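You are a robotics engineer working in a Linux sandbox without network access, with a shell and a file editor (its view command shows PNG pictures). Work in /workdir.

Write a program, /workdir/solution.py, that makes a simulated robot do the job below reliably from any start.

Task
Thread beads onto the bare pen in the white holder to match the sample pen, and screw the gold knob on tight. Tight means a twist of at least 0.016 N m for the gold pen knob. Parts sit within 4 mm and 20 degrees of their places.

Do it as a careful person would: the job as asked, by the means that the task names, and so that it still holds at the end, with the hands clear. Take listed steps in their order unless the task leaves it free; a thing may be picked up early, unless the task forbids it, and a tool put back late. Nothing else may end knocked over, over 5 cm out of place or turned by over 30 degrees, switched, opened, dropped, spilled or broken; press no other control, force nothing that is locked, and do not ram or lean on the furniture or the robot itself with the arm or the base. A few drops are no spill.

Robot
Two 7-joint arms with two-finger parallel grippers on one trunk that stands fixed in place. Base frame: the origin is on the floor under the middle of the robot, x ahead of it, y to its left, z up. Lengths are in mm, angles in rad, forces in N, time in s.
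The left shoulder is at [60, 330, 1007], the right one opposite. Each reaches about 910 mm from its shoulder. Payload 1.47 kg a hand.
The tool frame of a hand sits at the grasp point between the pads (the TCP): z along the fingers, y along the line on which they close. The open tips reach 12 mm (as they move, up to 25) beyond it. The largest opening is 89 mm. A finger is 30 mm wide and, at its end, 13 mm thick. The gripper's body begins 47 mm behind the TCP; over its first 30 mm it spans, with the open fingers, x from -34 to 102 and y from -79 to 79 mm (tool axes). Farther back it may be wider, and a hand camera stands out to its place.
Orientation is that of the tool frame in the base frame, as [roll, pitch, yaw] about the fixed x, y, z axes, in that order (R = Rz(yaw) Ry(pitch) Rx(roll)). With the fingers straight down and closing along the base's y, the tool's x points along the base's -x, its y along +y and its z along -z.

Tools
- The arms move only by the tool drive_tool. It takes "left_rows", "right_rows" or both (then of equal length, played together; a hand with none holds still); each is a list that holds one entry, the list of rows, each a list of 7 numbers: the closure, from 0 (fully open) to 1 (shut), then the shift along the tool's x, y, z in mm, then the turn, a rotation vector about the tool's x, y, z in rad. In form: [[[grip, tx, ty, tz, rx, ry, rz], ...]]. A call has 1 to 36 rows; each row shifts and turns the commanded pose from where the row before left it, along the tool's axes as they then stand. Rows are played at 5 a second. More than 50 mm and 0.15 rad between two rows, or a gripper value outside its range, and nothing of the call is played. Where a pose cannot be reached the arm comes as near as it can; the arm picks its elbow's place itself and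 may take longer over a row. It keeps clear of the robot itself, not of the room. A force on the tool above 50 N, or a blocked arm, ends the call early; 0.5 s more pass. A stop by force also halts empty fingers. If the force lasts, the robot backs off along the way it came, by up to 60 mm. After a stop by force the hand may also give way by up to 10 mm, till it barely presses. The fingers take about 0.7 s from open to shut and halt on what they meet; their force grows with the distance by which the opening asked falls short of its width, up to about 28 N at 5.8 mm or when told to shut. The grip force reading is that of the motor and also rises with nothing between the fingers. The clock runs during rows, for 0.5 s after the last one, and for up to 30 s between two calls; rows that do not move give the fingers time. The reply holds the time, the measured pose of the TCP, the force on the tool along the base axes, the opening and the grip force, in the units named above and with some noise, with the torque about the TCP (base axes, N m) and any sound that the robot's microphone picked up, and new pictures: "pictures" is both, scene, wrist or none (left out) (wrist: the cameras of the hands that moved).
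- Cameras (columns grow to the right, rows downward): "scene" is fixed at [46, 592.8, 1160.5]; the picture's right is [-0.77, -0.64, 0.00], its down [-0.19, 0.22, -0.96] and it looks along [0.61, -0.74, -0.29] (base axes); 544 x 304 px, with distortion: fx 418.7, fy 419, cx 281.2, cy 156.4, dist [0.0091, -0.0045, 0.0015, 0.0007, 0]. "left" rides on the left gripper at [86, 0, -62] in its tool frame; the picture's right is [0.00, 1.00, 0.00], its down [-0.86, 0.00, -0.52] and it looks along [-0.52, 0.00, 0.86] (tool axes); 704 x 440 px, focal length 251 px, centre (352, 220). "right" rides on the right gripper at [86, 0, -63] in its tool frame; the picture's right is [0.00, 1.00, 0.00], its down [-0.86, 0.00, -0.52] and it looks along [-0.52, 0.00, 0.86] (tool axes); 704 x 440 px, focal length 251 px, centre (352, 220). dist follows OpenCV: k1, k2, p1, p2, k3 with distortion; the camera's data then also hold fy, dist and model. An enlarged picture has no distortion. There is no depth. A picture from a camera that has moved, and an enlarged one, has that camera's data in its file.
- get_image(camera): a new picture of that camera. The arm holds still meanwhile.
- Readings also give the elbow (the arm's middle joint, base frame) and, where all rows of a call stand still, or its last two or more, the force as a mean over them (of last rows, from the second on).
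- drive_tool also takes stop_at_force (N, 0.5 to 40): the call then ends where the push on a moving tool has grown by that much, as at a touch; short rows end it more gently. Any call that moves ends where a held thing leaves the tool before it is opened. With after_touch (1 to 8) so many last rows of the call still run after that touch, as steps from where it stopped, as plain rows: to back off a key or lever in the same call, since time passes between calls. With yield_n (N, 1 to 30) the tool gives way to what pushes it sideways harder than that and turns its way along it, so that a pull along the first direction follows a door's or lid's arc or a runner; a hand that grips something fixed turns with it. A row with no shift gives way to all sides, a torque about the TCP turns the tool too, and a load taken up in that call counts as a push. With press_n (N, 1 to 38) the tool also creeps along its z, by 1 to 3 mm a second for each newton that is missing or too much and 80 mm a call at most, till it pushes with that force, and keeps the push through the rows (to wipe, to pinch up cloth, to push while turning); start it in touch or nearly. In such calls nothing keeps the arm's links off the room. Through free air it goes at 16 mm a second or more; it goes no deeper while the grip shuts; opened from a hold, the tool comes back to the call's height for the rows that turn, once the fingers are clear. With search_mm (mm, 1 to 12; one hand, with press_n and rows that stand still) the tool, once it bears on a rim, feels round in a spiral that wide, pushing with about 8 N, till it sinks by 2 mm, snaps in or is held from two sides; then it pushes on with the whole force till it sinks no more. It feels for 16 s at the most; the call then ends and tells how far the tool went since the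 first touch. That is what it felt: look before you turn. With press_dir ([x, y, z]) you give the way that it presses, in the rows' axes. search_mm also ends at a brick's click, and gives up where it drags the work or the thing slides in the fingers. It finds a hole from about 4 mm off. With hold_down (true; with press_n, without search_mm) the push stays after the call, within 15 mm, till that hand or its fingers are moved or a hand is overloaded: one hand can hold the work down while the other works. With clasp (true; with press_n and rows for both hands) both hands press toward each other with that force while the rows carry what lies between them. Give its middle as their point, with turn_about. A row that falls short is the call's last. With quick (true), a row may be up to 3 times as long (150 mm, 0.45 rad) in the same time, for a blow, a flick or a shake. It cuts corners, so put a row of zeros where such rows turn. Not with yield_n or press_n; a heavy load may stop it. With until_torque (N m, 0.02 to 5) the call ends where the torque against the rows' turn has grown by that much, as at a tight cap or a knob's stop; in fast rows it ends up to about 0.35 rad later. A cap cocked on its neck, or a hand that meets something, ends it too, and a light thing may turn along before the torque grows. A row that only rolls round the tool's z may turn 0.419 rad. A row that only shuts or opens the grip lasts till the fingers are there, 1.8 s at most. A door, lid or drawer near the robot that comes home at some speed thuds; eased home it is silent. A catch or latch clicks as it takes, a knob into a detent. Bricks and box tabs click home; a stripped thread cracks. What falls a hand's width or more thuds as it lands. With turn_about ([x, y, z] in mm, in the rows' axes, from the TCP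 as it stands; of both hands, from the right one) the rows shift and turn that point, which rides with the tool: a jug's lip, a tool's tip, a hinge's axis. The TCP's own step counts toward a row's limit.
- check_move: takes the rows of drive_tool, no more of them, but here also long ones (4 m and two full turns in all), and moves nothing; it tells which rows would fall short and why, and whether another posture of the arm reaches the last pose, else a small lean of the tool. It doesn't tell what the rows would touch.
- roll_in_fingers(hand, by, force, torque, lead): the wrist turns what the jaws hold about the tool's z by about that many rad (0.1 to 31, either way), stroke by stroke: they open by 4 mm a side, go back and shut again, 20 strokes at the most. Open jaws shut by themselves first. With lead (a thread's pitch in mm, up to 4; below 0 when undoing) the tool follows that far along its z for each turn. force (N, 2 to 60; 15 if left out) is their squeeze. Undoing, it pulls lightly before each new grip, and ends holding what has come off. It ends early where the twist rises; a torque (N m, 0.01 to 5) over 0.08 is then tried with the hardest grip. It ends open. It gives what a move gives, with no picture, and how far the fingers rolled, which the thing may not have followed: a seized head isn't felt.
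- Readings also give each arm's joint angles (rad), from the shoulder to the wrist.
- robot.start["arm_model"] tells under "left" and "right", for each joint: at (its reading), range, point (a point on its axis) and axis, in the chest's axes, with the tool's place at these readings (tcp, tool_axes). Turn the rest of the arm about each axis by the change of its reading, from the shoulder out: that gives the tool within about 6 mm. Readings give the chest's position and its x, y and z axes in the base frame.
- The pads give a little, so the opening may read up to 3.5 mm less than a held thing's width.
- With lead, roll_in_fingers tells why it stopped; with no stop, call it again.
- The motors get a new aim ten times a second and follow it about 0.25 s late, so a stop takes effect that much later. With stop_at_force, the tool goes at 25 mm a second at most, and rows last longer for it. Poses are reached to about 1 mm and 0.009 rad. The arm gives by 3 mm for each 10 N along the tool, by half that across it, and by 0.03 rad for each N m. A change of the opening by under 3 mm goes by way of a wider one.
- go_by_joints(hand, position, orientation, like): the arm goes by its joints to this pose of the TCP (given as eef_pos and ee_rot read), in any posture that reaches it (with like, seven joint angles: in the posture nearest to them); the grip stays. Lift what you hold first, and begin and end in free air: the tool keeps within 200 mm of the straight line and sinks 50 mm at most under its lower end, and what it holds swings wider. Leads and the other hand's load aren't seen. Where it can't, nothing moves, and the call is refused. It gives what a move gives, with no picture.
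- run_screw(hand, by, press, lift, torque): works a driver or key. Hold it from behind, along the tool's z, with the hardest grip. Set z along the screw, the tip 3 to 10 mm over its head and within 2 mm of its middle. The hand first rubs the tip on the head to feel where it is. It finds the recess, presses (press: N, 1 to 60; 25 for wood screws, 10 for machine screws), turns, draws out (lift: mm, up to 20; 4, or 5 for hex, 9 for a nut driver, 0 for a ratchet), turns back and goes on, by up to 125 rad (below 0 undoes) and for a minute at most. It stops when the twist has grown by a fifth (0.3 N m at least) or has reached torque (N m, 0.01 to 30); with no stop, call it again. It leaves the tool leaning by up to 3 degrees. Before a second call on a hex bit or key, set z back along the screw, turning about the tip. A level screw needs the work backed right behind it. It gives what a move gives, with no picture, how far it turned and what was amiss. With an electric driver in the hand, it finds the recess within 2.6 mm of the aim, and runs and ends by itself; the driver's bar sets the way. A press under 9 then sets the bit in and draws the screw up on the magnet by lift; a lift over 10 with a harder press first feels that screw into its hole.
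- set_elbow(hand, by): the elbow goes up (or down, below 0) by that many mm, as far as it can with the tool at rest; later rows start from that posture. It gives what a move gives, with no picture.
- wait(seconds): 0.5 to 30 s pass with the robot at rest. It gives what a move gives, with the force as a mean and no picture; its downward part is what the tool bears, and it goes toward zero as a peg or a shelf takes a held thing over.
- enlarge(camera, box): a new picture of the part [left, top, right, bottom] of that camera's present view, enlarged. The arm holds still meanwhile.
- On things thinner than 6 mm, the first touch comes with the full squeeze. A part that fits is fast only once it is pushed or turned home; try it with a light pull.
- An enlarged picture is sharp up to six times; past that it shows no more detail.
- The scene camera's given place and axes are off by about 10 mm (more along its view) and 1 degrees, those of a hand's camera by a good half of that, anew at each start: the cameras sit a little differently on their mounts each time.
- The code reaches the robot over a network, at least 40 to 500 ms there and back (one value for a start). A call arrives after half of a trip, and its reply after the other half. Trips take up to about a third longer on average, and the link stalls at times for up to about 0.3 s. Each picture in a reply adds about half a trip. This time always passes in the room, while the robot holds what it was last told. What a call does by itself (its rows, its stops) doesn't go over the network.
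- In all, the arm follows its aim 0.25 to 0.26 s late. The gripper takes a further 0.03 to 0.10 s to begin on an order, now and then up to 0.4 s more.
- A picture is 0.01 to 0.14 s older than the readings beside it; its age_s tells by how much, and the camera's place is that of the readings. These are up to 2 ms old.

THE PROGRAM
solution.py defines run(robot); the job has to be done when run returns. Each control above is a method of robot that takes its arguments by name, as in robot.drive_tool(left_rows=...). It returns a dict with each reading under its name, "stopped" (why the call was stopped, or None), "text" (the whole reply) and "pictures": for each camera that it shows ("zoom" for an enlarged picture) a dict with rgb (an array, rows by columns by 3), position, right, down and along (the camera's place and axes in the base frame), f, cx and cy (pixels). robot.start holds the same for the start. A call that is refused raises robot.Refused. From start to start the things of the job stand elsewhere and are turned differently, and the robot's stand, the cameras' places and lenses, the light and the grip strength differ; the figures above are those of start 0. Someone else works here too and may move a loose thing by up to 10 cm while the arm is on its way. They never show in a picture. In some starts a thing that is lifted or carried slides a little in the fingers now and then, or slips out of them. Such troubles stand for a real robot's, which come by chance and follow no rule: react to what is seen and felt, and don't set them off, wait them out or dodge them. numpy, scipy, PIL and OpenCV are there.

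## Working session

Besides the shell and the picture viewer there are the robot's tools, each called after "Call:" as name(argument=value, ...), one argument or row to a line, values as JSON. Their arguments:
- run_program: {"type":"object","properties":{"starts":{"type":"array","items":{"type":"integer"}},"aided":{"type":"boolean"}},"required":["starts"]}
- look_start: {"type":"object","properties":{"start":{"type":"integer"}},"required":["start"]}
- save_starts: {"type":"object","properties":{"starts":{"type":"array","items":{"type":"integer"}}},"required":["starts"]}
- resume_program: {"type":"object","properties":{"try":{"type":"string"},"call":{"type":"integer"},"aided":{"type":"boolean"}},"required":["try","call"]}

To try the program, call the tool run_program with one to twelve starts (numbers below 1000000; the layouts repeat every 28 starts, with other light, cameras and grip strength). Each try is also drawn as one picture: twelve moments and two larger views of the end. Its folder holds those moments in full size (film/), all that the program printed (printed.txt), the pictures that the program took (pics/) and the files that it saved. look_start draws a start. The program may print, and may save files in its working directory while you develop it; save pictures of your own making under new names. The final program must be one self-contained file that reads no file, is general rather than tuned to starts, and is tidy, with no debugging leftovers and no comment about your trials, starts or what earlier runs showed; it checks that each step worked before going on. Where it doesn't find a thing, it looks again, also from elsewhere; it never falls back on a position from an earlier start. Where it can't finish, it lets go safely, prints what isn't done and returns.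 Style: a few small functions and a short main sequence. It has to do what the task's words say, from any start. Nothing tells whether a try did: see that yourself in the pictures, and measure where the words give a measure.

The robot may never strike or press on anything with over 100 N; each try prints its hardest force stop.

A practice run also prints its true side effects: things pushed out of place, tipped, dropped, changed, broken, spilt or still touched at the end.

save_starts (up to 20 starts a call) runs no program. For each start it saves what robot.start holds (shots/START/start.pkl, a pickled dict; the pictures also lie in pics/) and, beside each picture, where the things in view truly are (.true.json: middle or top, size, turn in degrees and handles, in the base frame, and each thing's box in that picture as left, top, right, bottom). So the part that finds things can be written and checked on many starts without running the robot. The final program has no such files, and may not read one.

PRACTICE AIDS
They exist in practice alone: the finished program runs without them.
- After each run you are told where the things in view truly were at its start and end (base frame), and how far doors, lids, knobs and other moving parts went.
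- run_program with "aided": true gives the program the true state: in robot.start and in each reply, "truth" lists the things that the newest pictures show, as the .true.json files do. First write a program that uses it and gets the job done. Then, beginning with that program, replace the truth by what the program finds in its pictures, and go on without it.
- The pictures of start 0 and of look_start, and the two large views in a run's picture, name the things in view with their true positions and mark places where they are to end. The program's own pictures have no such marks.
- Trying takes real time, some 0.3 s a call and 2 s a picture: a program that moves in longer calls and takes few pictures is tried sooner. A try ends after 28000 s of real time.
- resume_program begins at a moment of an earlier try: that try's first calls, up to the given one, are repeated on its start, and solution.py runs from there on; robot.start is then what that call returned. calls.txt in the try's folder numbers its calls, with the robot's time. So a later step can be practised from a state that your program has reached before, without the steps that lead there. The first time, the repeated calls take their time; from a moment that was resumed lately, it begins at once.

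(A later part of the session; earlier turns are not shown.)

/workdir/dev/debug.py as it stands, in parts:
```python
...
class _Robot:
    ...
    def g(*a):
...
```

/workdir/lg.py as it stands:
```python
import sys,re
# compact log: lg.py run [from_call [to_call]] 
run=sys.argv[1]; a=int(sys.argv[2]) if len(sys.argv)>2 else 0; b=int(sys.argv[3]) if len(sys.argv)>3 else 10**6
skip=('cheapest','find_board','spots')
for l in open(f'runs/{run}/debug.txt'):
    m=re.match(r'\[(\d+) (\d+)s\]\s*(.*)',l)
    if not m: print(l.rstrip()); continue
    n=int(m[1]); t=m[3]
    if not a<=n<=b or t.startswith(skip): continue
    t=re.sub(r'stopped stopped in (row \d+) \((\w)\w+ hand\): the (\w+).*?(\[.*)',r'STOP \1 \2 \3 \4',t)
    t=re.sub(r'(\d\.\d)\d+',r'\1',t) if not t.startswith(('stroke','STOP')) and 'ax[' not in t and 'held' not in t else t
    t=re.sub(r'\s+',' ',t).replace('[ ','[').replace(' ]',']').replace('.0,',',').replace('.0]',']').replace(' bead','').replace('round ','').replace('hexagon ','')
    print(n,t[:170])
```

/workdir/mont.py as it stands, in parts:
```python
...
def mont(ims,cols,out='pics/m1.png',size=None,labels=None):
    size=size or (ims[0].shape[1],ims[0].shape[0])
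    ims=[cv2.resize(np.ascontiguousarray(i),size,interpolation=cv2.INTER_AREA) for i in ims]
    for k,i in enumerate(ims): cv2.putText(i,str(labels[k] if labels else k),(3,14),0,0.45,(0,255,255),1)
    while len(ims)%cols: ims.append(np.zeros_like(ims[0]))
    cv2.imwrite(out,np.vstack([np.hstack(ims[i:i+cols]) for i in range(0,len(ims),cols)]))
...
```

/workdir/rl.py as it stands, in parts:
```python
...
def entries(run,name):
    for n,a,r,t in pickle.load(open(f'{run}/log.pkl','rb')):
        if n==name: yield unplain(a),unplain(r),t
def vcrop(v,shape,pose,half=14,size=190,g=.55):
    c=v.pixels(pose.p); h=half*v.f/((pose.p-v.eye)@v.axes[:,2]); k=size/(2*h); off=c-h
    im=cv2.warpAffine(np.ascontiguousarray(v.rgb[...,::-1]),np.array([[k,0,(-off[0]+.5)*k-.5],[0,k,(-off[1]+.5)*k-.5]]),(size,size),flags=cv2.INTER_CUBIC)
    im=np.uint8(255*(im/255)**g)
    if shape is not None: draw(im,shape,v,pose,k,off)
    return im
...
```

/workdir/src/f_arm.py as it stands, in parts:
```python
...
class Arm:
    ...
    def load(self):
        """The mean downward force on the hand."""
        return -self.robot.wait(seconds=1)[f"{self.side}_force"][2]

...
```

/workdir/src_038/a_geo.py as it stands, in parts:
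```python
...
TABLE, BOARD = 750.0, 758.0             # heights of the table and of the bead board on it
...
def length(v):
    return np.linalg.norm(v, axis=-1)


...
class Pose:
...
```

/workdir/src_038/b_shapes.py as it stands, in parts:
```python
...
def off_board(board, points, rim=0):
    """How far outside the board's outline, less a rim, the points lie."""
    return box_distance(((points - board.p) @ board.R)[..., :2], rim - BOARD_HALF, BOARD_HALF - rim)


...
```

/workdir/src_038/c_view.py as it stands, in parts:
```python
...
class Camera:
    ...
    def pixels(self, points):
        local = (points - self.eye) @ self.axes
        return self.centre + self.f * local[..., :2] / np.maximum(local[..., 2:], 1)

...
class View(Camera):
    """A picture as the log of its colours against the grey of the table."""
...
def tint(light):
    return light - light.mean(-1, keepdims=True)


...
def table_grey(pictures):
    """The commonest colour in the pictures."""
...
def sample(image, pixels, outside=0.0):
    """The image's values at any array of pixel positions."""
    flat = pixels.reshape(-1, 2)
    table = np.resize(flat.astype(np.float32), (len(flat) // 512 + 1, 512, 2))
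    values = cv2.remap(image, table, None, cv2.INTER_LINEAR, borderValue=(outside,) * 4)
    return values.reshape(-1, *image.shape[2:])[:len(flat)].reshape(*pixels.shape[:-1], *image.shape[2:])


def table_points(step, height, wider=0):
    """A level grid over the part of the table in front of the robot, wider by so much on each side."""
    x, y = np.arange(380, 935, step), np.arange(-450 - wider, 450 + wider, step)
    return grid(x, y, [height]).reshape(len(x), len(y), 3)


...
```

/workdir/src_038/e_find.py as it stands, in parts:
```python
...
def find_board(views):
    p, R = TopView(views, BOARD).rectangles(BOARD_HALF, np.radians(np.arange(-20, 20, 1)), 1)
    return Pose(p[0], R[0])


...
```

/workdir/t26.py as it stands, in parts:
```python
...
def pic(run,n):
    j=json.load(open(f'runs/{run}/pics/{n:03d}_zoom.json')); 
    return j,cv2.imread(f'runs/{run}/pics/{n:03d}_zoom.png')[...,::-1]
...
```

Call:
run_program(
  starts=[152,154,155,157,159,160,161,162,165,167,172,178],
)

```text
start 152: the program ran to its end; ended at 682 s after 453 calls; force stops 0; side effects: none; picture: runs/041_start152/film.png
truly, at the start (base frame, mm): bare pen stand middle [615.0, -85.0, 844.0], turned 130.0 degrees; blue hexagon bead middle [577.0, -4.0, 763.0], turned 141.0 degrees; white round bead middle [759.0, 16.0, 764.0], turned -135.0 degrees; purple flower bead middle [569.0, 168.0, 754.0], turned -164.0 degrees; green cube bead middle [650.0, 72.0, 764.0], turned -144.0 degrees; red barrel bead middle [648.0, 28.0, 764.0], turned 145.0 degrees; yellow star bead middle [568.0, -203.0, 762.0], turned 96.0 degrees; pink round bead middle [696.0, 201.0, 757.0], turned -170.0 degrees; gold pen knob middle [731.0, -101.0, 766.0], turned 14.0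 degrees; black round bead middle [601.0, 38.0, 765.0], turned -67.0 degrees; orange cube bead middle [662.0, -12.0, 764.0], turned 25.0 degrees; cream bead board middle [660.0, -65.0, 754.0], turned -90.0 degrees; finished sample pen middle [712.0, -195.0, 849.0], turned -90.0 degrees
truly, at the end (base frame, mm): bare pen stand middle [618.0, -83.0, 844.0], turned 122.0 degrees; blue hexagon bead middle [618.0, -83.0, 847.0], turned 99.0 degrees; white round bead middle [618.0, -83.0, 859.0], turned 161.0 degrees; purple flower bead middle [618.0, -83.0, 869.0], turned 154.0 degrees; green cube bead middle [618.0, -83.0, 880.0], turned -145.0 degrees; red barrel bead middle [618.0, -83.0, 893.0], turned 117.0 degrees; yellow star bead middle [619.0, -82.0, 904.0], turned 161.0 degrees; pink round bead middle [619.0, -83.0, 915.0], turned 151.0 degrees; gold pen knob middle [618.0, -83.0, 932.0], turned 0.0 degrees
truly, parts that move: top left drawer slides from 0 (shut) to 360 (open) mm: 0 at the start, 0 to 0 on the way, 0 at the end; middle left drawer slides from 0 (shut) to 360 (open) mm: 0 at the start, 0 to 0 on the way, 0 at the end

start 154: the program ran to its end; ended at 777 s after 415 calls; force stops 0; side effects: none; picture: runs/041_start154/film.png
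truly, at the start (base frame, mm): bare pen stand middle [607.0, 34.0, 844.0], turned -93.0 degrees; blue hexagon bead middle [533.0, 60.0, 763.0], turned 137.0 degrees; white round bead middle [646.0, 88.0, 764.0], turned 82.0 degrees; purple flower bead middle [527.0, 289.0, 754.0], turned -132.0 degrees; green cube bead middle [501.0, 208.0, 756.0], turned 156.0 degrees; red barrel bead middle [669.0, 24.0, 764.0], turned 129.0 degrees; yellow star bead middle [516.0, 46.0, 762.0], turned 135.0 degrees; pink round bead middle [694.0, 277.0, 757.0], turned -134.0 degrees; gold pen knob middle [587.0, -102.0, 766.0], turned -126.0 degrees; black round bead middle [556.0, 160.0, 765.0], turned -70.0 degrees; finished sample pen middle [653.0, -79.0, 849.0], turned -93.0 degrees; orange cube bead middle [614.0, 107.0, 764.0], turned 22.0 degrees; cream bead board middle [609.0, 54.0, 754.0], turned -93.0 degrees
truly, at the end (base frame, mm): bare pen stand middle [616.0, 33.0, 844.0], turned -102.0 degrees; blue hexagon bead middle [616.0, 33.0, 847.0], turned 104.0 degrees; white round bead middle [616.0, 33.0, 859.0], turned 29.0 degrees; purple flower bead middle [616.0, 33.0, 869.0], turned -180.0 degrees; green cube bead middle [616.0, 33.0, 880.0], turned 143.0 degrees; red barrel bead middle [616.0, 33.0, 893.0], turned 179.0 degrees; yellow star bead middle [617.0, 34.0, 904.0], turned 154.0 degrees; pink round bead middle [617.0, 33.0, 915.0], turned -157.0 degrees; gold pen knob middle [616.0, 33.0, 932.0], turned -86.0 degrees
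truly, parts that move: top left drawer slides from 0 (shut) to 360 (open) mm: 0 at the start, 0 to 0 on the way, 0 at the end

start 155: the program ran to its end; ended at 627 s after 414 calls; force stops 0; side effects: none; picture: runs/041_start155/film.png
truly, at the start (base frame, mm): bare pen stand middle [609.0, -311.0, 836.0], turned 53.0 degrees; blue hexagon bead middle [642.0, -89.0, 763.0], turned -105.0 degrees; white round bead middle [508.0, -184.0, 757.0], turned 25.0 degrees; purple flower bead middle [658.0, 134.0, 754.0], turned 82.0 degrees; green cube bead middle [611.0, 99.0, 764.0], turned 128.0 degrees; red barrel bead middle [634.0, 41.0, 764.0], turned 98.0 degrees; yellow star bead middle [603.0, -138.0, 762.0], turned 97.0 degrees; pink round bead middle [522.0, 76.0, 765.0], turned -138.0 degrees; gold pen knob middle [489.0, 7.0, 759.0], turned 101.0 degrees; black round bead middle [557.0, 36.0, 765.0], turned -67.0 degrees; orange cube bead middle [617.0, -15.0, 764.0], turned 25.0 degrees; cream bead board middle [615.0, -67.0, 754.0], turned -90.0 degrees; finished sample pen middle [667.0, -197.0, 849.0], turned -90.0 degrees; swatch card middle [800.0, 173.0, 751.0], turned -86.0 degrees
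truly, at the end (base frame, mm): bare pen stand middle [611.0, -308.0, 836.0], turned 48.0 degrees; blue hexagon bead middle [612.0, -308.0, 839.0], turned -94.0 degrees; white round bead middle [612.0, -308.0, 851.0], turned 108.0 degrees; purple flower bead middle [612.0, -308.0, 861.0], turned 22.0 degrees; green cube bead middle [612.0, -308.0, 872.0], turned 83.0 degrees; red barrel bead middle [612.0, -308.0, 885.0], turned 5.0 degrees; yellow star bead middle [612.0, -308.0, 896.0], turned 57.0 degrees; pink round bead middle [611.0, -308.0, 907.0], turned 173.0 degrees; gold pen knob middle [611.0, -308.0, 924.0], turned 79.0 degrees
truly, parts that move: top left drawer slides from 0 (shut) to 360 (open) mm: 0 at the start, 0 to 0 on the way, 0 at the end

start 157: the program ran to its end; ended at 810 s after 529 calls; force stops 0; side effects: none; picture: runs/041_start157/film.png
truly, at the start (base frame, mm): bare pen stand middle [751.0, -88.0, 844.0], turned -55.0 degrees; blue hexagon bead middle [631.0, -66.0, 763.0], turned -3.0 degrees; white round bead middle [625.0, -211.0, 764.0], turned 97.0 degrees; purple flower bead middle [628.0, 151.0, 754.0], turned -53.0 degrees; green cube bead middle [591.0, 92.0, 756.0], turned -98.0 degrees; red barrel bead middle [670.0, -9.0, 764.0], turned -18.0 degrees; yellow star bead middle [597.0, -67.0, 754.0], turned -55.0 degrees; pink round bead middle [694.0, 200.0, 757.0], turned 99.0 degrees; gold pen knob middle [602.0, 5.0, 759.0], turned -28.0 degrees
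truly, at the end (base frame, mm): bare pen stand middle [742.0, -85.0, 844.0], turned -58.0 degrees; blue hexagon bead middle [743.0, -85.0, 847.0], turned -8.0 degrees; white round bead middle [743.0, -85.0, 859.0], turned 107.0 degrees; purple flower bead middle [743.0, -85.0, 869.0], turned -60.0 degrees; green cube bead middle [743.0, -85.0, 880.0], turned -67.0 degrees; red barrel bead middle [743.0, -85.0, 893.0], turned -22.0 degrees; yellow star bead middle [742.0, -86.0, 904.0], turned 156.0 degrees; pink round bead middle [743.0, -85.0, 915.0], turned 114.0 degrees; gold pen knob middle [742.0, -85.0, 932.0], turned -69.0 degrees
truly, parts that move: top left drawer slides from 0 (shut) to 360 (open) mm: 0 at the start, 0 to 0 on the way, 0 at the end; middle left drawer slides from 0 (shut) to 360 (open) mm: 0 at the start, 0 to 0 on the way, 0 at the end

start 159: the program ran to its end; ended at 904 s after 529 calls; force stops 0; side effects: none; picture: runs/041_start159/film.png
truly, at the start (base frame, mm): bare pen stand middle [792.0, 24.0, 844.0], turned -80.0 degrees; blue hexagon bead middle [692.0, 174.0, 763.0], turned -77.0 degrees; white round bead middle [619.0, 68.0, 764.0], turned 111.0 degrees; purple flower bead middle [732.0, 247.0, 754.0], turned 114.0 degrees; green cube bead middle [620.0, 188.0, 764.0], turned -126.0 degrees; red barrel bead middle [688.0, -61.0, 764.0], turned 120.0 degrees; yellow star bead middle [640.0, -74.0, 762.0], turned -50.0 degrees; pink round bead middle [778.0, 334.0, 757.0], turned -84.0 degrees; gold pen knob middle [692.0, -107.0, 766.0], turned -72.0 degrees; black round bead middle [651.0, 138.0, 765.0], turned -67.0 degrees; finished sample pen middle [762.0, -95.0, 849.0], turned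 -90.0 degrees; orange cube bead middle [712.0, 88.0, 764.0], turned 25.0 degrees; cream bead board middle [710.0, 35.0, 754.0], turned -90.0 degrees
truly, at the end (base frame, mm): bare pen stand middle [773.0, 36.0, 844.0], turned -76.0 degrees; blue hexagon bead middle [773.0, 36.0, 847.0], turned -44.0 degrees; white round bead middle [773.0, 36.0, 859.0], turned 93.0 degrees; purple flower bead middle [773.0, 36.0, 869.0], turned 147.0 degrees; green cube bead middle [773.0, 36.0, 880.0], turned -160.0 degrees; red barrel bead middle [773.0, 36.0, 893.0], turned 129.0 degrees; yellow star bead middle [773.0, 35.0, 904.0], turned -18.0 degrees; pink round bead middle [773.0, 36.0, 915.0], turned -131.0 degrees; gold pen knob middle [773.0, 36.0, 932.0], turned -54.0 degrees
truly, parts that move: top left drawer slides from 0 (shut) to 360 (open) mm: 0 at the start, 0 to 0 on the way, 0 at the end

start 160: the program ran to its end; ended at 726 s after 430 calls; force stops 0; side effects: none; picture: runs/041_start160/film.png
truly, at the start (base frame, mm): bare pen stand middle [726.0, -91.0, 844.0], turned -87.0 degrees; blue hexagon bead middle [720.0, -194.0, 763.0], turned -129.0 degrees; white round bead middle [616.0, -76.0, 756.0], turned -134.0 degrees; purple flower bead middle [719.0, 180.0, 754.0], turned 104.0 degrees; green cube bead middle [673.0, 154.0, 756.0], turned -11.0 degrees; red barrel bead middle [791.0, -62.0, 764.0], turned -95.0 degrees; yellow star bead middle [634.0, -173.0, 762.0], turned 24.0 degrees; pink round bead middle [760.0, 179.0, 757.0], turned 167.0 degrees; gold pen knob middle [660.0, -110.0, 766.0], turned -84.0 degrees; black round bead middle [661.0, 29.0, 765.0], turned -64.0 degrees; cream bead board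 middle [725.0, -71.0, 754.0], turned -87.0 degrees; finished sample pen middle [784.0, -198.0, 849.0], turned -87.0 degrees; orange cube bead middle [725.0, -18.0, 764.0], turned 28.0 degrees
truly, at the end (base frame, mm): bare pen stand middle [726.0, -91.0, 844.0], turned -87.0 degrees; blue hexagon bead middle [727.0, -91.0, 847.0], turned -127.0 degrees; white round bead middle [616.0, -76.0, 756.0], turned -134.0 degrees; purple flower bead middle [719.0, 180.0, 754.0], turned 104.0 degrees; green cube bead middle [673.0, 154.0, 756.0], turned -11.0 degrees; red barrel bead middle [791.0, -62.0, 764.0], turned -95.0 degrees; yellow star bead middle [634.0, -173.0, 762.0], turned 24.0 degrees; pink round bead middle [760.0, 179.0, 757.0], turned 167.0 degrees; gold pen knob middle [660.0, -110.0, 766.0], turned -84.0 degrees
truly, parts that move: top left drawer slides from 0 (shut) to 360 (open) mm: 0 at the start, 0 to 0 on the way, 0 at the end
Not done: threading the beads and screwing the knob on (the white round bead could not be picked up).

start 161: the program ran to its end; ended at 905 s after 544 calls; force stops 0; side effects: none; picture: runs/041_start161/film.png
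truly, at the start (base frame, mm): bare pen stand middle [813.0, 21.0, 844.0], turned 158.0 degrees; blue hexagon bead middle [637.0, -31.0, 763.0], turned 85.0 degrees; white round bead middle [661.0, -163.0, 756.0], turned -173.0 degrees; purple flower bead middle [603.0, 238.0, 754.0], turned 153.0 degrees; green cube bead middle [715.0, 267.0, 756.0], turned 92.0 degrees; red barrel bead middle [698.0, 15.0, 764.0], turned -105.0 degrees; yellow star bead middle [600.0, 20.0, 754.0], turned 49.0 degrees; pink round bead middle [763.0, 184.0, 765.0], turned -152.0 degrees; gold pen knob middle [638.0, 15.0, 766.0], turned -106.0 degrees; finished sample pen middle [762.0, -95.0, 849.0], turned -90.0 degrees; cream bead board middle [710.0, 35.0, 754.0], turned -90.0 degrees; black round bead middle [651.0, 138.0, 765.0], turned -67.0 degrees; orange cube bead middle [712.0, 88.0, 764.0], turned 25.0 degrees
truly, at the end (base frame, mm): bare pen stand middle [814.0, 5.0, 844.0], turned 156.0 degrees; blue hexagon bead middle [815.0, 4.0, 847.0], turned 127.0 degrees; white round bead middle [815.0, 5.0, 859.0], turned -121.0 degrees; purple flower bead middle [815.0, 5.0, 869.0], turned 176.0 degrees; green cube bead middle [815.0, 5.0, 880.0], turned 169.0 degrees; red barrel bead middle [815.0, 5.0, 893.0], turned -57.0 degrees; yellow star bead middle [815.0, 4.0, 904.0], turned -16.0 degrees; pink round bead middle [816.0, 5.0, 915.0], turned 152.0 degrees; gold pen knob middle [816.0, 5.0, 932.0], turned -55.0 degrees
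truly, parts that move: top left drawer slides from 0 (shut) to 360 (open) mm: 0 at the start, 0 to 0 on the way, 0 at the end; middle left drawer slides from 0 (shut) to 360 (open) mm: 0 at the start, 0 to 0 on the way, 0 at the end

start 162: the program ran to its end; ended at 1077 s after 522 calls; force stops 0; side effects: none; picture: runs/041_start162/film.png
truly, at the start (base frame, mm): bare pen stand middle [771.0, -37.0, 844.0], turned -131.0 degrees; blue hexagon bead middle [622.0, 123.0, 763.0], turned 38.0 degrees; white round bead middle [619.0, -82.0, 764.0], turned 72.0 degrees; purple flower bead middle [592.0, 133.0, 754.0], turned 32.0 degrees; green cube bead middle [653.0, 195.0, 756.0], turned -52.0 degrees; red barrel bead middle [690.0, -60.0, 764.0], turned 120.0 degrees; yellow star bead middle [584.0, 21.0, 754.0], turned 72.0 degrees; pink round bead middle [635.0, 230.0, 757.0], turned 16.0 degrees; gold pen knob middle [661.0, -244.0, 759.0], turned -124.0 degrees; black round bead middle [651.0, 88.0, 765.0], turned -67.0 degrees; orange cube bead middle [712.0, 38.0, 764.0], turned 25.0 degrees
truly, at the end (base frame, mm): bare pen stand middle [782.0, -38.0, 844.0], turned -124.0 degrees; blue hexagon bead middle [783.0, -38.0, 847.0], turned 58.0 degrees; white round bead middle [782.0, -38.0, 859.0], turned 168.0 degrees; purple flower bead middle [783.0, -38.0, 869.0], turned 56.0 degrees; green cube bead middle [782.0, -37.0, 880.0], turned -68.0 degrees; red barrel bead middle [782.0, -37.0, 893.0], turned 157.0 degrees; yellow star bead middle [784.0, -37.0, 904.0], turned 95.0 degrees; pink round bead middle [782.0, -37.0, 915.0], turned 0.0 degrees; gold pen knob middle [782.0, -38.0, 932.0], turned -107.0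 degrees
truly, parts that move: top left drawer slides from 0 (shut) to 360 (open) mm: 0 at the start, 0 to 0 on the way, 0 at the end

start 165: the program ran to its end; ended at 738 s after 388 calls; force stops 0; side effects: none; picture: runs/041_start165/film.png
truly, at the start (base frame, mm): bare pen stand middle [552.0, -236.0, 844.0], turned -69.0 degrees; blue hexagon bead middle [528.0, -137.0, 763.0], turned 140.0 degrees; white round bead middle [692.0, -79.0, 764.0], turned 107.0 degrees; purple flower bead middle [583.0, 110.0, 759.0], turned 130.0 degrees; green cube bead middle [560.0, 195.0, 756.0], turned 100.0 degrees; red barrel bead middle [608.0, -57.0, 764.0], turned -116.0 degrees; yellow star bead middle [497.0, -143.0, 758.0], turned 6.0 degrees; pink round bead middle [555.0, 74.0, 765.0], turned -34.0 degrees; gold pen knob middle [530.0, -75.0, 766.0], turned 38.0 degrees; finished sample pen middle [652.0, -210.0, 849.0], turned -96.0 degrees; black round bead middle [565.0, 32.0, 765.0], turned -73.0 degrees; cream bead board middle [613.0, -76.0, 754.0], turned -96.0 degrees; orange cube bead middle [620.0, -24.0, 764.0], turned 19.0 degrees
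truly, at the end (base frame, mm): bare pen stand middle [552.0, -234.0, 844.0], turned -69.0 degrees; blue hexagon bead middle [553.0, -234.0, 847.0], turned 176.0 degrees; white round bead middle [553.0, -234.0, 859.0], turned 85.0 degrees; purple flower bead middle [553.0, -234.0, 869.0], turned -22.0 degrees; green cube bead middle [553.0, -234.0, 880.0], turned 100.0 degrees; red barrel bead middle [553.0, -234.0, 893.0], turned -138.0 degrees; yellow star bead middle [554.0, -235.0, 904.0], turned 51.0 degrees; pink round bead middle [552.0, -234.0, 915.0], turned -67.0 degrees; gold pen knob middle [552.0, -234.0, 932.0], turned 22.0 degrees
truly, parts that move: top left drawer slides from 0 (shut) to 360 (open) mm: 0 at the start, 0 to 0 on the way, 0 at the end; middle left drawer slides from 0 (shut) to 360 (open) mm: 0 at the start, 0 to 0 on the way, 0 at the end

start 167: the program ran to its end; ended at 616 s after 385 calls; force stops 0; side effects: none; picture: runs/041_start167/film.png
truly, at the start (base frame, mm): bare pen stand middle [489.0, -276.0, 842.0], turned 103.0 degrees; blue hexagon bead middle [502.0, -32.0, 763.0], turned 23.0 degrees; white round bead middle [640.0, -141.0, 764.0], turned -128.0 degrees; purple flower bead middle [598.0, 200.0, 754.0], turned 137.0 degrees; green cube bead middle [599.0, 139.0, 756.0], turned 37.0 degrees; red barrel bead middle [486.0, -100.0, 764.0], turned 2.0 degrees; yellow star bead middle [632.0, -28.0, 762.0], turned -89.0 degrees; pink round bead middle [560.0, 133.0, 757.0], turned -178.0 degrees; gold pen knob middle [556.0, -64.0, 766.0], turned 158.0 degrees; finished sample pen middle [606.0, -206.0, 849.0], turned -87.0 degrees; black round bead middle [485.0, 21.0,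 765.0], turned -64.0 degrees; orange cube bead middle [548.0, -26.0, 764.0], turned 28.0 degrees; cream bead board middle [548.0, -79.0, 754.0], turned -87.0 degrees
truly, at the end (base frame, mm): bare pen stand middle [486.0, -295.0, 840.0], turned 95.0 degrees; blue hexagon bead middle [486.0, -296.0, 843.0], turned -39.0 degrees; white round bead middle [486.0, -297.0, 854.0], turned -157.0 degrees; purple flower bead middle [487.0, -299.0, 865.0], turned 91.0 degrees; green cube bead middle [487.0, -300.0, 875.0], turned 14.0 degrees; red barrel bead middle [487.0, -302.0, 888.0], turned -40.0 degrees; yellow star bead middle [486.0, -304.0, 899.0], turned -97.0 degrees; pink round bead middle [487.0, -305.0, 910.0], turned 135.0 degrees; gold pen knob middle [487.0, -307.0, 927.0], turned 105.0 degrees
truly, parts that move: top left drawer slides from 0 (shut) to 360 (open) mm: 0 at the start, 0 to 0 on the way, 0 at the end; middle left drawer slides from 0 (shut) to 360 (open) mm: 0 at the start, 0 to 0 on the way, 0 at the end

start 172: the program ran to its end; ended at 822 s after 508 calls; force stops 0; side effects: none; picture: runs/041_start172/film.png
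truly, at the start (base frame, mm): bare pen stand middle [669.0, 4.0, 844.0], turned -89.0 degrees; blue hexagon bead middle [581.0, -14.0, 763.0], turned 19.0 degrees; white round bead middle [605.0, -218.0, 756.0], turned 177.0 degrees; purple flower bead middle [719.0, 270.0, 754.0], turned -43.0 degrees; green cube bead middle [573.0, 293.0, 756.0], turned -154.0 degrees; red barrel bead middle [726.0, 13.0, 764.0], turned -5.0 degrees; yellow star bead middle [531.0, -11.0, 754.0], turned 1.0 degrees; pink round bead middle [742.0, 181.0, 765.0], turned -47.0 degrees; gold pen knob middle [547.0, 114.0, 759.0], turned 98.0 degrees; black round bead middle [607.0, 126.0, 765.0], turned -66.0 degrees; orange cube bead middle [669.0, 77.0, 764.0], turned 26.0 degrees
truly, at the end (base frame, mm): bare pen stand middle [676.0, 1.0, 844.0], turned -100.0 degrees; blue hexagon bead middle [677.0, 1.0, 847.0], turned -2.0 degrees; white round bead middle [677.0, 1.0, 859.0], turned -172.0 degrees; purple flower bead middle [676.0, 1.0, 869.0], turned -70.0 degrees; green cube bead middle [677.0, 1.0, 880.0], turned 146.0 degrees; red barrel bead middle [677.0, 1.0, 893.0], turned 34.0 degrees; yellow star bead middle [676.0, 0.0, 904.0], turned -3.0 degrees; pink round bead middle [677.0, 1.0, 915.0], turned -82.0 degrees; gold pen knob middle [676.0, 1.0, 932.0], turned 61.0 degrees
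truly, parts that move: top left drawer slides from 0 (shut) to 360 (open) mm: 0 at the start, 0 to 0 on the way, 0 at the end; middle left drawer slides from 0 (shut) to 360 (open) mm: 0 at the start, 0 to 0 on the way, 0 at the end

start 178: the program ran to its end; ended at 948 s after 498 calls; force stops 0; side effects: none; picture: runs/041_start178/film.png
truly, at the start (base frame, mm): bare pen stand middle [731.0, 20.0, 841.0], turned -89.0 degrees; blue hexagon bead middle [697.0, 182.0, 763.0], turned 67.0 degrees; white round bead middle [511.0, -122.0, 764.0], turned 66.0 degrees; purple flower bead middle [567.0, 314.0, 754.0], turned 41.0 degrees; green cube bead middle [662.0, 259.0, 756.0], turned -40.0 degrees; red barrel bead middle [557.0, 1.0, 764.0], turned -22.0 degrees; yellow star bead middle [491.0, 26.0, 754.0], turned 175.0 degrees; pink round bead middle [613.0, 256.0, 757.0], turned 107.0 degrees; gold pen knob middle [596.0, -98.0, 766.0], turned -32.0 degrees; black round bead middle [551.0, 138.0, 765.0], turned -67.0 degrees; finished sample pen middle [662.0, -95.0, 849.0], turned -90.0 degrees; orange cube bead middle [612.0, 88.0, 764.0], turned 25.0 degrees; cream bead board middle [610.0, 35.0, 754.0], turned -90.0 degrees
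truly, at the end (base frame, mm): bare pen stand middle [733.0, 25.0, 841.0], turned -87.0 degrees; blue hexagon bead middle [734.0, 25.0, 844.0], turned 56.0 degrees; white round bead middle [736.0, 25.0, 855.0], turned -169.0 degrees; purple flower bead middle [738.0, 25.0, 866.0], turned -18.0 degrees; green cube bead middle [740.0, 25.0, 876.0], turned -96.0 degrees; red barrel bead middle [743.0, 25.0, 889.0], turned -51.0 degrees; yellow star bead middle [744.0, 26.0, 900.0], turned -156.0 degrees; pink round bead middle [747.0, 25.0, 911.0], turned 98.0 degrees; gold pen knob middle [749.0, 25.0, 928.0], turned -41.0 degrees
truly, parts that move: top left drawer slides from 0 (shut) to 360 (open) mm: 0 at the start, 0 to 0 on the way, 0 at the end; middle left drawer slides from 0 (shut) to 360 (open) mm: 0 at the start, 0 to 0 on the way, 0 at the end
```

```bash
cd /workdir; python lg.py 041_start160 66 200 | cut -c1-170 | head -50; python lg.py 041_start160 0 40 | cut -c1-200;  grep -h "plan white" runs/027_start20/debug.txt; grep find_board runs/041_start160/debug.txt
```

```text
70 beads_on -> blu 
75 locate white 3.4 0.6 1.0
75 locate -> None 
80 locate white 7.6 0.9 3.7
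80 locate -> [615.44 -75.82 756.35] ax[-0. -0.01 1.] 
80 at_rest -> [615.58 -75.74 756.] ax[0. 0. 1.] 
80 plan white 0 cost 12.23 tilt 45.00 hold 3.11 held [-11. -0. 21.89] roll 0.89
87 locate white 8.1 0.3 3.4
87 locate -> None 
92 locate white 7.1 0.3 3.1
92 locate -> None 
92 SURVEY {'wider': 0}
129 locate white 4.0 0.8 1.2
129 locate -> None 
134 locate white 7.4 0.9 3.7
134 locate -> [617.65 -74.44 750.84] ax[-0.01 -0. 1.] 
134 at_rest -> [615.59 -75.49 756.] ax[0. 0. 1.] 
134 plan white 0 cost 18.14 tilt 40.00 hold 2.60 held [-12.4 -0. 21.56] roll 0.86
141 locate white 7.9 0.4 3.3
141 locate -> None 
146 locate white 7.1 0.3 3.0
146 locate -> None 
146 SURVEY {'wider': 0}
183 locate white 4.0 0.8 1.2
183 locate -> None 
188 locate white 4.1 0.8 1.3
188 locate -> None 
193 locate white 3.2 0.6 1.4
193 locate -> None 
198 locate white 5.0 0.0 2.5
198 locate -> None 
0 SURVEY {'pens': True}
35 find_pens -> [727.21 -90.85 758.67] ax[-0. 0. 1.] [784.83 -197.42 757.38] ax[-0. -0. 1.] 
39 beads_on -> blu whi pur gre red yel pin 
[75 124s] plan white round bead 1 cost 10.43 tilt 45.00 hold 3.11 held [-11.     0.    21.89] roll -0.43
[80 132s] plan white round bead 1 cost 10.58 tilt 45.00 hold 3.11 held [-11.     0.    21.89] roll -0.47
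[35 62s]   find_board -> [726.5 -70.5 758. ] ax[0. 0. 1.] 
```

```bash
cd /workdir && cat rl.py; cat > t46.py <<'EOF'
from rl import *
ims=[];L=[]
for (k,v,p,*_),r,t in entries('runs/041_start160','locate'):
    if v.n in (80,87,92,134,141,146):
        ims.append(vcrop(v,None,Pose(p),30,230,.7)); L.append(str(v.n))
        px=v.pixels(p+np.array([[0,0,0],[3,0,3],[-4,0,0],[0,4,0],[0,-4,0],[-14,0,-6],[20,0,2]]))
        print(v.n,v.grey.round(2),sample(v.light,px).round(2).tolist())
mont(ims,6,labels=L)
EOF
python t46.py
```

```text
from ev import *
KINDS={k.name:k for k in BEADS+[KNOB]}
def unplain(x):
    if isinstance(x,dict) and 'png' in x:
        rgb=cv2.imdecode(x['png'],1); a=x['axes']
        v=View(dict(rgb=rgb,position=x['eye'],right=a[:,0],down=a[:,1],along=a[:,2],f=x['f'],cx=x['centre'][0]+.5,cy=x['centre'][1]+.5),grey=x['grey']); v.rgb=rgb; v.n=x['n']; return v
    if isinstance(x,tuple) and len(x)==3 and x[0]=='pose': return Pose(x[1],x[2])
    if isinstance(x,str): return KINDS.get(x,x)
    if isinstance(x,list): return [unplain(y) for y in x]
    return x
def entries(run,name):
    for n,a,r,t in pickle.load(open(f'{run}/log.pkl','rb')):
        if n==name: yield unplain(a),unplain(r),t
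def vcrop(v,shape,pose,half=14,size=190,g=.55):
    c=v.pixels(pose.p); h=half*v.f/((pose.p-v.eye)@v.axes[:,2]); k=size/(2*h); off=c-h
    im=cv2.warpAffine(np.ascontiguousarray(v.rgb[...,::-1]),np.array([[k,0,(-off[0]+.5)*k-.5],[0,k,(-off[1]+.5)*k-.5]]),(size,size),flags=cv2.INTER_CUBIC)
    im=np.uint8(255*(im/255)**g)
    if shape is not None: draw(im,shape,v,pose,k,off)
    return im
if __name__=='__main__':
    ims=[];L=[]
    for run in sys.argv[2:]:
        if 'f' in sys.argv[1]:
            for (k,v,g),r,t in entries(run,'follow'): ims.append(vcrop(v,k.shape,r,15,200)); L.append(v.n)
        if 'r' in sys.argv[1]:
            for (vs,pen),r,t in entries(run,'rod_tip'):
                for v in vs: ims.append(vcrop(v,ROD_END,Pose(r if r is not None else pen.at(TIP_Z),pen.R),9,200)); L.append(v.n)
        if 'l' in sys.argv[1]:
            for (k,v,p,*_),r,t in entries(run,"locate"): ims.append(vcrop(v,k.shape if r else None,r or Pose(p),18,200)); L.append(v.n)
    mont(ims,7,labels=L)Traceback (most recent call last):
  File "/workdir/t46.py", line 7, in <module>
    print(v.n,v.grey.round(2),sample(v.light,px).round(2).tolist())
              ^^^^^^
AttributeError: 'View' object has no attribute 'grey'
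```

View /workdir/pics/m1.png

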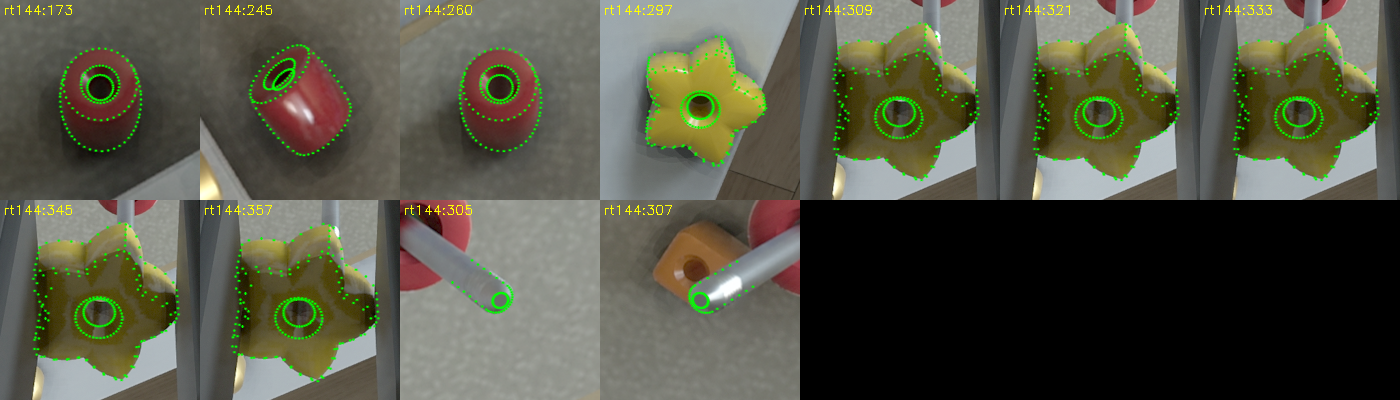

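```bash
cd /workdir && sed -i 's/v.n=x\[.n.\]; return v/v.n=x["n"]; v.grey=x["grey"]; return v/' rl.py && python t46.py; grep -m1 spots runs/041_start160/debug.txt | cut -c1-600
```

```text
80 [5.04 5.03 5.  ] [[-0.7099999785423279, -0.75, -0.8500000238418579], [0.009999999776482582, -0.0, -0.07000000029802322], [0.28999999165534973, 0.27000001072883606, 0.2199999988079071], [0.20000000298023224, 0.1899999976158142, 0.15000000596046448], [0.3700000047683716, 0.36000001430511475, 0.3199999928474426], [0.029999999329447746, 0.05000000074505806, 0.05999999865889549], [-0.20000000298023224, -0.25, -0.3799999952316284]]
87 [4.47 4.35 4.16] [[-0.10000000149011612, -0.07999999821186066, -0.07999999821186066], [-0.7599999904632568, -0.6899999976158142, -0.6200000047683716], [0.6299999952316284, 0.699999988079071, 0.7799999713897705], [-0.05000000074505806, 0.009999999776482582, 0.07999999821186066], [-0.03999999910593033, 0.009999999776482582, 0.05999999865889549], [0.5600000023841858, 0.6700000166893005, 0.8100000023841858], [0.30000001192092896, 0.3400000035762787, 0.3400000035762787]]
92 [4.47 4.35 4.16] [[0.6200000047683716, 0.6899999976158142, 0.7699999809265137], [-0.15000000596046448, -0.09000000357627869, -0.05000000074505806], [0.6200000047683716, 0.6899999976158142, 0.7799999713897705], [0.019999999552965164, 0.07999999821186066, 0.15000000596046448], [0.9900000095367432, 1.059999942779541, 1.159999966621399], [0.6200000047683716, 0.7200000286102295, 0.8700000047683716], [0.38999998569488525, 0.4300000071525574, 0.4399999976158142]]
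134 [5.04 5.03 5.  ] [[-1.3600000143051147, -1.3799999952316284, -1.4299999475479126], [-1.1299999952316284, -1.2699999809265137, -1.5499999523162842], [-0.9800000190734863, -1.0, -1.0499999523162842], [-1.1399999856948853, -1.1699999570846558, -1.2300000190734863], [0.3499999940395355, 0.3499999940395355, 0.33000001311302185], [0.019999999552965164, 0.029999999329447746, 0.05000000074505806], [-0.27000001072883606, -0.3199999928474426, -0.46000000834465027]]
141 [4.47 4.35 4.16] [[-0.1599999964237213, -0.14000000059604645, -0.17000000178813934], [-0.6700000166893005, -0.6000000238418579, -0.5600000023841858], [0.6200000047683716, 0.6899999976158142, 0.7799999713897705], [-0.009999999776482582, 0.03999999910593033, 0.11999999731779099], [0.0, 0.05000000074505806, 0.10000000149011612], [0.6000000238418579, 0.699999988079071, 0.8500000238418579], [0.3400000035762787, 0.3799999952316284, 0.38999998569488525]]
146 [4.47 4.35 4.16] [[0.20000000298023224, 0.27000001072883606, 0.3199999928474426], [0.7400000095367432, 0.8199999928474426, 0.9100000262260437], [0.33000001311302185, 0.4099999964237213, 0.5], [0.0, 0.07999999821186066, 0.1599999964237213], [0.7599999904632568, 0.8299999833106995, 0.9100000262260437], [0.6299999952316284, 0.7400000095367432, 0.8799999952316284], [0.38999998569488525, 0.41999998688697815, 0.4300000071525574]]
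[35 62s]   spots {'blu': [720.0, -194.0, 763.0], 'whi': [873.0, -224.0, 755.0], 'pur': [719.0, 179.0, 754.0], 'gre': [674.0, 153.0, 756.0], 'red': [792.0, -62.0, 765.0], 'yel': [634.0, -172.0, 761.0], 'pin': [762.0, 178.0, 756.0], 'bla': [663.0, 28.0, 764.0], 'ora': [726.0, -19.0, 765.0], 'gol': [662.0, -110.0, 767.0]} [array([ 5.73,  2.05, -8.77,  1.9 ,  3.58,  1.07]), array([-3.29, -0.24, -0.2 , -0.44,  1.81,  1.64])]
```

View /workdir/pics/m1.png

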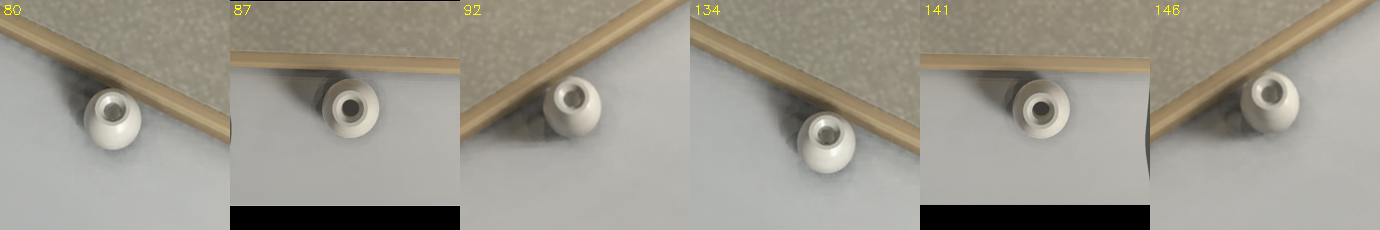

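```bash
cd /workdir && cat > t47.py <<'EOF'
import pickle,glob,numpy as np,os
def greys(x,out):
    if isinstance(x,dict) and 'png' in x: out.add(tuple(np.round(x['grey'],2).tolist()))
    elif isinstance(x,list):
        for y in x: greys(y,out)
for r in sorted(glob.glob('runs/03[1249]*')+glob.glob('runs/041*')):
    if not os.path.exists(r+'/log.pkl'): continue
    out=set()
    for n,a,res,t in pickle.load(open(r+'/log.pkl','rb')): greys(a,out)
    print(r[5:],int(r.split('start')[1])%28,' '.join(f'{np.mean(g):.2f}({g[0]-g[2]:+.2f})' for g in sorted(out)),end=' | ')
EOF
python t47.py; echo; ls runs/041_start160/pics | head -12; ls cache shots | head -30; sed -n 1,40p t26.py
```

```text
031_start57 1 4.76(-0.04) 4.80(-0.09) | 031_start58 2 4.57(+0.02) 5.01(-0.07) | 031_start59 3 4.60(-0.08) 4.82(-0.07) | 031_start64 8 4.64(+0.04) 4.61(+0.10) | 031_start65 9 4.56(+0.02) | 031_start66 10 4.82(-0.11) 4.80(-0.06) | 031_start67 11 4.68(-0.01) 4.87(-0.05) | 031_start72 16 4.69(+0.02) 4.70(+0.03) | 031_start73 17 4.80(-0.12) 4.92(-0.14) | 031_start74 18 4.74(-0.08) 4.71(+0.03) | 031_start75 19 4.37(+0.16) 4.73(+0.02) | 031_start77 21 4.58(+0.00) 4.83(-0.10) | 032_start105 21 4.62(-0.02) 4.70(-0.03) | 032_start62 6 4.64(+0.02) 4.78(-0.04) | 032_start63 7 4.70(+0.02) 4.80(-0.06) | 032_start68 12 4.65(-0.02) 4.74(-0.04) | 032_start69 13 4.72(-0.01) 4.74(-0.05) | 032_start71 15 4.41(-0.04) 4.70(-0.04) | 032_start79 23 4.69(-0.04) 4.79(-0.12) | 032_start80 24 4.92(+0.00) | 032_start81 25 4.56(+0.00) 4.58(+0.00) | 032_start82 26 4.59(+0.00) 4.76(-0.07) | 032_start83 27 4.90(+0.04) | 032_start93 9 4.88(-0.14) 5.00(-0.11) | 034_start112 0 4.76(-0.05) 4.79(-0.01) | 034_start113 1 4.58(-0.05) 4.80(+0.00) | 034_start114 2 4.69(-0.07) 4.80(-0.10) | 034_start116 4 4.81(-0.09) 4.90(-0.10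) | 034_start118 6 4.66(-0.05) 4.85(+0.05) | 034_start121 9 4.46(+0.17) 4.70(+0.03) | 034_start122 10 4.61(-0.10) 4.80(-0.02) | 034_start125 13 4.69(-0.09) 4.79(-0.16) | 034_start126 14 4.72(+0.00) 4.84(-0.10) | 034_start131 19 4.63(-0.04) 4.72(-0.08) | 034_start136 24 4.54(+0.06) | 034_start139 27 4.76(-0.03) 4.94(+0.01) | 039_start140 0 4.65(-0.02) 4.72(-0.04) | 039_start141 1 4.82(-0.07) 4.96(-0.06) | 039_start142 2 4.68(+0.03) 4.78(-0.04) | 039_start143 3 4.64(-0.02) 4.79(+0.03) | 039_start144 4 4.75(-0.10) 4.96(-0.05) | 039_start145 5 4.58(-0.07) 4.72(+0.12) | 039_start146 6 4.79(-0.09) 4.90(-0.08) | 039_start147 7 4.59(-0.03) 4.81(-0.05) | 039_start148 8 4.68(-0.09) 4.71(-0.04) | 039_start149 9 4.47(+0.05) 4.58(-0.02) | 039_start150 10 4.68(-0.10) 4.77(-0.03) | 039_start151 11 4.58(+0.09) 4.76(+0.10) | 041_start152 12 4.56(+0.06) 4.69(+0.04) | 041_start154 14 4.90(-0.07) 4.94(-0.04) | 041_start155 15 4.67(-0.08) 4.76(-0.13) | 041_start157 17 4.73(+0.11) 4.85(+0.00) | 041_start159 19 4.62(-0.07) 4.87(-0.09) | 041_start160 20 4.33(+0.31) 5.02(+0.04) | 041_start161 21 4.66(+0.01) 5.08(-0.01) | 041_start162 22 4.91(-0.14) | 041_start165 25 4.69(-0.04) | 041_start167 27 4.66(-0.10) | 041_start172 4 4.61(-0.03) 4.88(-0.05) | 041_start178 10 4.57(-0.18) 4.80(-0.17) | 
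000_left.json
000_left.png
000_right.json
000_right.png
000_scene.json
000_scene.png
008_zoom.json
008_zoom.png
012_zoom.json
012_zoom.png
015_zoom.json
015_zoom.png
cache:
cal0.pkl
cal10.pkl
cal15.pkl
cal2.pkl
cal24.pkl
cal33.pkl
cal39.pkl
cal41.pkl
cal45.pkl
cal47.pkl
cal49.pkl
cal50.pkl
cal53.pkl
cal55.pkl
cal6.pkl
cal6_0.pkl
cal6_10.pkl
cal6_15.pkl
cal6_2.pkl
cal6_24.pkl
cal6_33.pkl
cal6_39.pkl
cal6_41.pkl
cal6_45.pkl
cal6_47.pkl
cal6_49.pkl
cal6_50.pkl
cal6_53.pkl
cal6_55.pkl
from ev import *
import json,re
def pic(run,n):
    j=json.load(open(f'runs/{run}/pics/{n:03d}_zoom.json')); 
    return j,cv2.imread(f'runs/{run}/pics/{n:03d}_zoom.png')[...,::-1]
def runviews(run,a,b):
    txt=[l for l in open(f'runs/{run}/debug.txt') if 'spots' in l][0]
    M=[np.array(eval('['+m+']')) for m in re.findall(r'array\(\[(.*?)\]',txt)]
    ns=sorted(int(f.split('/')[-1][:3]) for f in glob.glob(f'runs/{run}/pics/*_zoom.png'))
    def P(n):
        j,rgb=pic(run,n); return dict(j,rgb=np.ascontiguousarray(rgb))
    first=[P(n) for n in ns[:10]]; G=[table_grey(first[:5]),table_grey(first[5:])]
    cs=[int(l.split()[0]) for l in open(f'runs/{run}/calls.txt') if 'enlarge' in l]; assert len(cs)==len(ns)
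    ns=[n for n,c in zip(ns,cs) if a<=c<=b]; assert len(ns)==10,ns
    return [View(P(n),M[i//5],G[i//5]) for i,n in enumerate(ns)]
if __name__=='__main__':
    vs=runviews('032_start83',571,605)
    top=TopView(vs,BOARD+20); p,R=top.rectangles((35,35),np.radians(np.arange(0,90,5)),8)
    p=np.r_[[[493,-265,779]],p]; R=np.r_[[R[0]],R]
    for q,r in zip(p,R):
        for sh in (pen_shape(163.5),):
            pose,v=fit_pen(sh,vs,q,r); print(q,pose.p,pose.axis,v)
    cv2.imwrite('pics/m1.png',np.uint8(np.clip(np.exp(top.light)[...,::-1]*110,0,255)).repeat(2,0).repeat(2,1))
```

```bash
cd /workdir && cat > t48.py <<'EOF'
from t26 import *
def new_grey(views):
    board, points = find_board(views), table_points(4, TABLE)
    points = points[(abs(off_board(board, points) - 100) < 85) & (points[..., 0] > board.p[0] - 100)]
    light = np.vstack([sample(view.light, view.pixels(points), np.nan) for view in views])
    light = light[np.isfinite(light[:, 0])]
    grey = np.median(light, 0)
    for _ in range(8):
        w=np.exp(-(length(tint(light - grey)) / 0.08) ** 2)
        grey = np.average(light, 0, w)
    return grey,board,w.mean()
import multiprocessing as mp
def one(r):
    run=r[5:]; txt=[l for l in open(f'runs/{run}/debug.txt') if 'spots' in l][0]
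    M=[np.array(eval('['+m+']')) for m in re.findall(r'array\(\[(.*?)\]',txt)]
    ns=sorted(int(f.split('/')[-1][:3]) for f in glob.glob(f'runs/{run}/pics/*_zoom.png'))
    first=[(lambda j,rgb:dict(j,rgb=np.ascontiguousarray(rgb)))(*pic(run,n)) for n in ns[:10]]; o=run[4:].replace('start','')
    bs=[]
    for k in (0,1):
        P=first[5*k:5*k+5]; old=table_grey(P); new,b,w=new_grey([View(p,M[k]) for p in P]); bs.append(b.p)
        o+=f' {(new-old).mean():+.2f}/{length(tint(new-old)):.2f}/{w:.1f}'
    return o+(' BOARD %.0f'%length(bs[0]-bs[1]) if length(bs[0]-bs[1])>5 else '')
if __name__=='__main__':
    with mp.Pool(2) as P: print(' | '.join(P.map(one,sorted(glob.glob('runs/03[1249]*')+glob.glob('runs/041*')))))
EOF
time python t48.py
```

```text
57 +0.10/0.01/0.8 +0.08/0.01/0.8 | 58 +0.16/0.01/0.8 +0.10/0.01/0.8 | 59 +0.10/0.01/0.8 +0.05/0.01/0.8 | 64 +0.09/0.01/0.8 +0.08/0.00/0.8 | 65 +0.18/0.00/0.8 +0.16/0.01/0.8 | 66 +0.13/0.01/0.8 +0.10/0.00/0.8 | 67 +0.09/0.01/0.8 +0.07/0.00/0.8 | 72 +0.08/0.01/0.8 +0.05/0.00/0.8 | 73 +0.18/0.02/0.9 +0.12/0.01/0.9 | 74 +0.14/0.01/0.8 +0.12/0.01/0.8 | 75 +0.32/0.08/0.8 +0.06/0.00/0.8 | 77 +0.17/0.02/0.8 +0.07/0.00/0.8 | 105 +0.14/0.01/0.8 +0.08/0.01/0.8 | 62 +0.10/0.01/0.8 +0.07/0.01/0.8 | 63 +0.09/0.01/0.8 +0.04/0.01/0.8 | 68 +0.14/0.01/0.8 +0.13/0.01/0.8 | 69 +0.09/0.01/0.9 +0.06/0.00/0.8 | 71 +0.09/0.01/0.8 +0.04/0.00/0.8 | 79 +0.06/0.01/0.8 +0.02/0.01/0.8 | 80 +0.12/0.01/0.8 +0.11/0.01/0.8 | 81 +0.13/0.00/0.8 +0.14/0.00/0.8 | 82 +0.12/0.01/0.8 +0.06/0.01/0.8 | 83 +0.14/0.00/0.8 +0.07/0.01/0.8 | 93 +0.16/0.01/0.8 +0.13/0.01/0.8 | 112 +0.14/0.01/0.8 +0.14/0.00/0.8 | 113 +0.16/0.01/0.8 +0.08/0.01/0.8 | 114 +0.10/0.01/0.8 +0.12/0.01/0.8 | 116 +0.12/0.01/0.8 +0.12/0.00/0.8 | 118 +0.12/0.01/0.8 +0.07/0.01/0.8 | 121 +0.45/0.12/0.8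 +0.16/0.01/0.8 | 122 +0.14/0.01/0.8 +0.05/0.01/0.8 | 125 +0.08/0.01/0.8 +0.06/0.00/0.8 | 126 +0.10/0.01/0.8 +0.05/0.00/0.8 | 131 +0.22/0.02/0.7 +0.11/0.01/0.7 | 136 +0.21/0.01/0.7 +0.19/0.00/0.6 | 139 +0.11/0.01/0.8 +0.07/0.01/0.8 | 140 +0.09/0.01/0.8 +0.11/0.00/0.8 | 141 +0.11/0.01/0.8 +0.08/0.01/0.8 | 142 +0.16/0.01/0.8 +0.13/0.01/0.8 | 143 +0.09/0.01/0.8 +0.06/0.00/0.8 | 144 +0.13/0.01/0.8 +0.09/0.01/0.8 | 145 +0.12/0.01/0.8 +0.05/0.00/0.8 | 146 +0.12/0.01/0.8 +0.07/0.01/0.8 | 147 +0.12/0.01/0.8 +0.09/0.01/0.8 | 148 +0.12/0.01/0.8 +0.11/0.00/0.8 | 149 +0.18/0.01/0.8 +0.13/0.00/0.8 | 150 +0.11/0.01/0.8 +0.10/0.00/0.8 | 151 +0.14/0.01/0.8 +0.09/0.01/0.8 | 152 +0.11/0.00/0.8 +0.09/0.00/0.8 | 154 +0.12/0.01/0.8 +0.07/0.00/0.8 | 155 +0.08/0.01/0.8 +0.06/0.00/0.8 | 157 +0.33/0.04/0.9 +0.13/0.01/0.9 | 159 +0.14/0.01/0.8 +0.07/0.01/0.8 | 160 +0.62/0.17/0.8 +0.18/0.01/0.8 | 161 +0.22/0.01/0.8 +0.13/0.00/0.8 | 162 +0.19/0.01/0.8 +0.17/0.00/0.8 | 165 +0.14/0.01/0.8 +0.10/0.01/0.8 | 167 +0.11/0.01/0.8 +0.12/0.01/0.8 | 172 +0.10/0.01/0.8 +0.03/0.01/0.8 | 178 +0.13/0.01/0.8 +0.08/0.01/0.8
real	1m25.823s
user	2m33.259s
sys	0m6.612s
```

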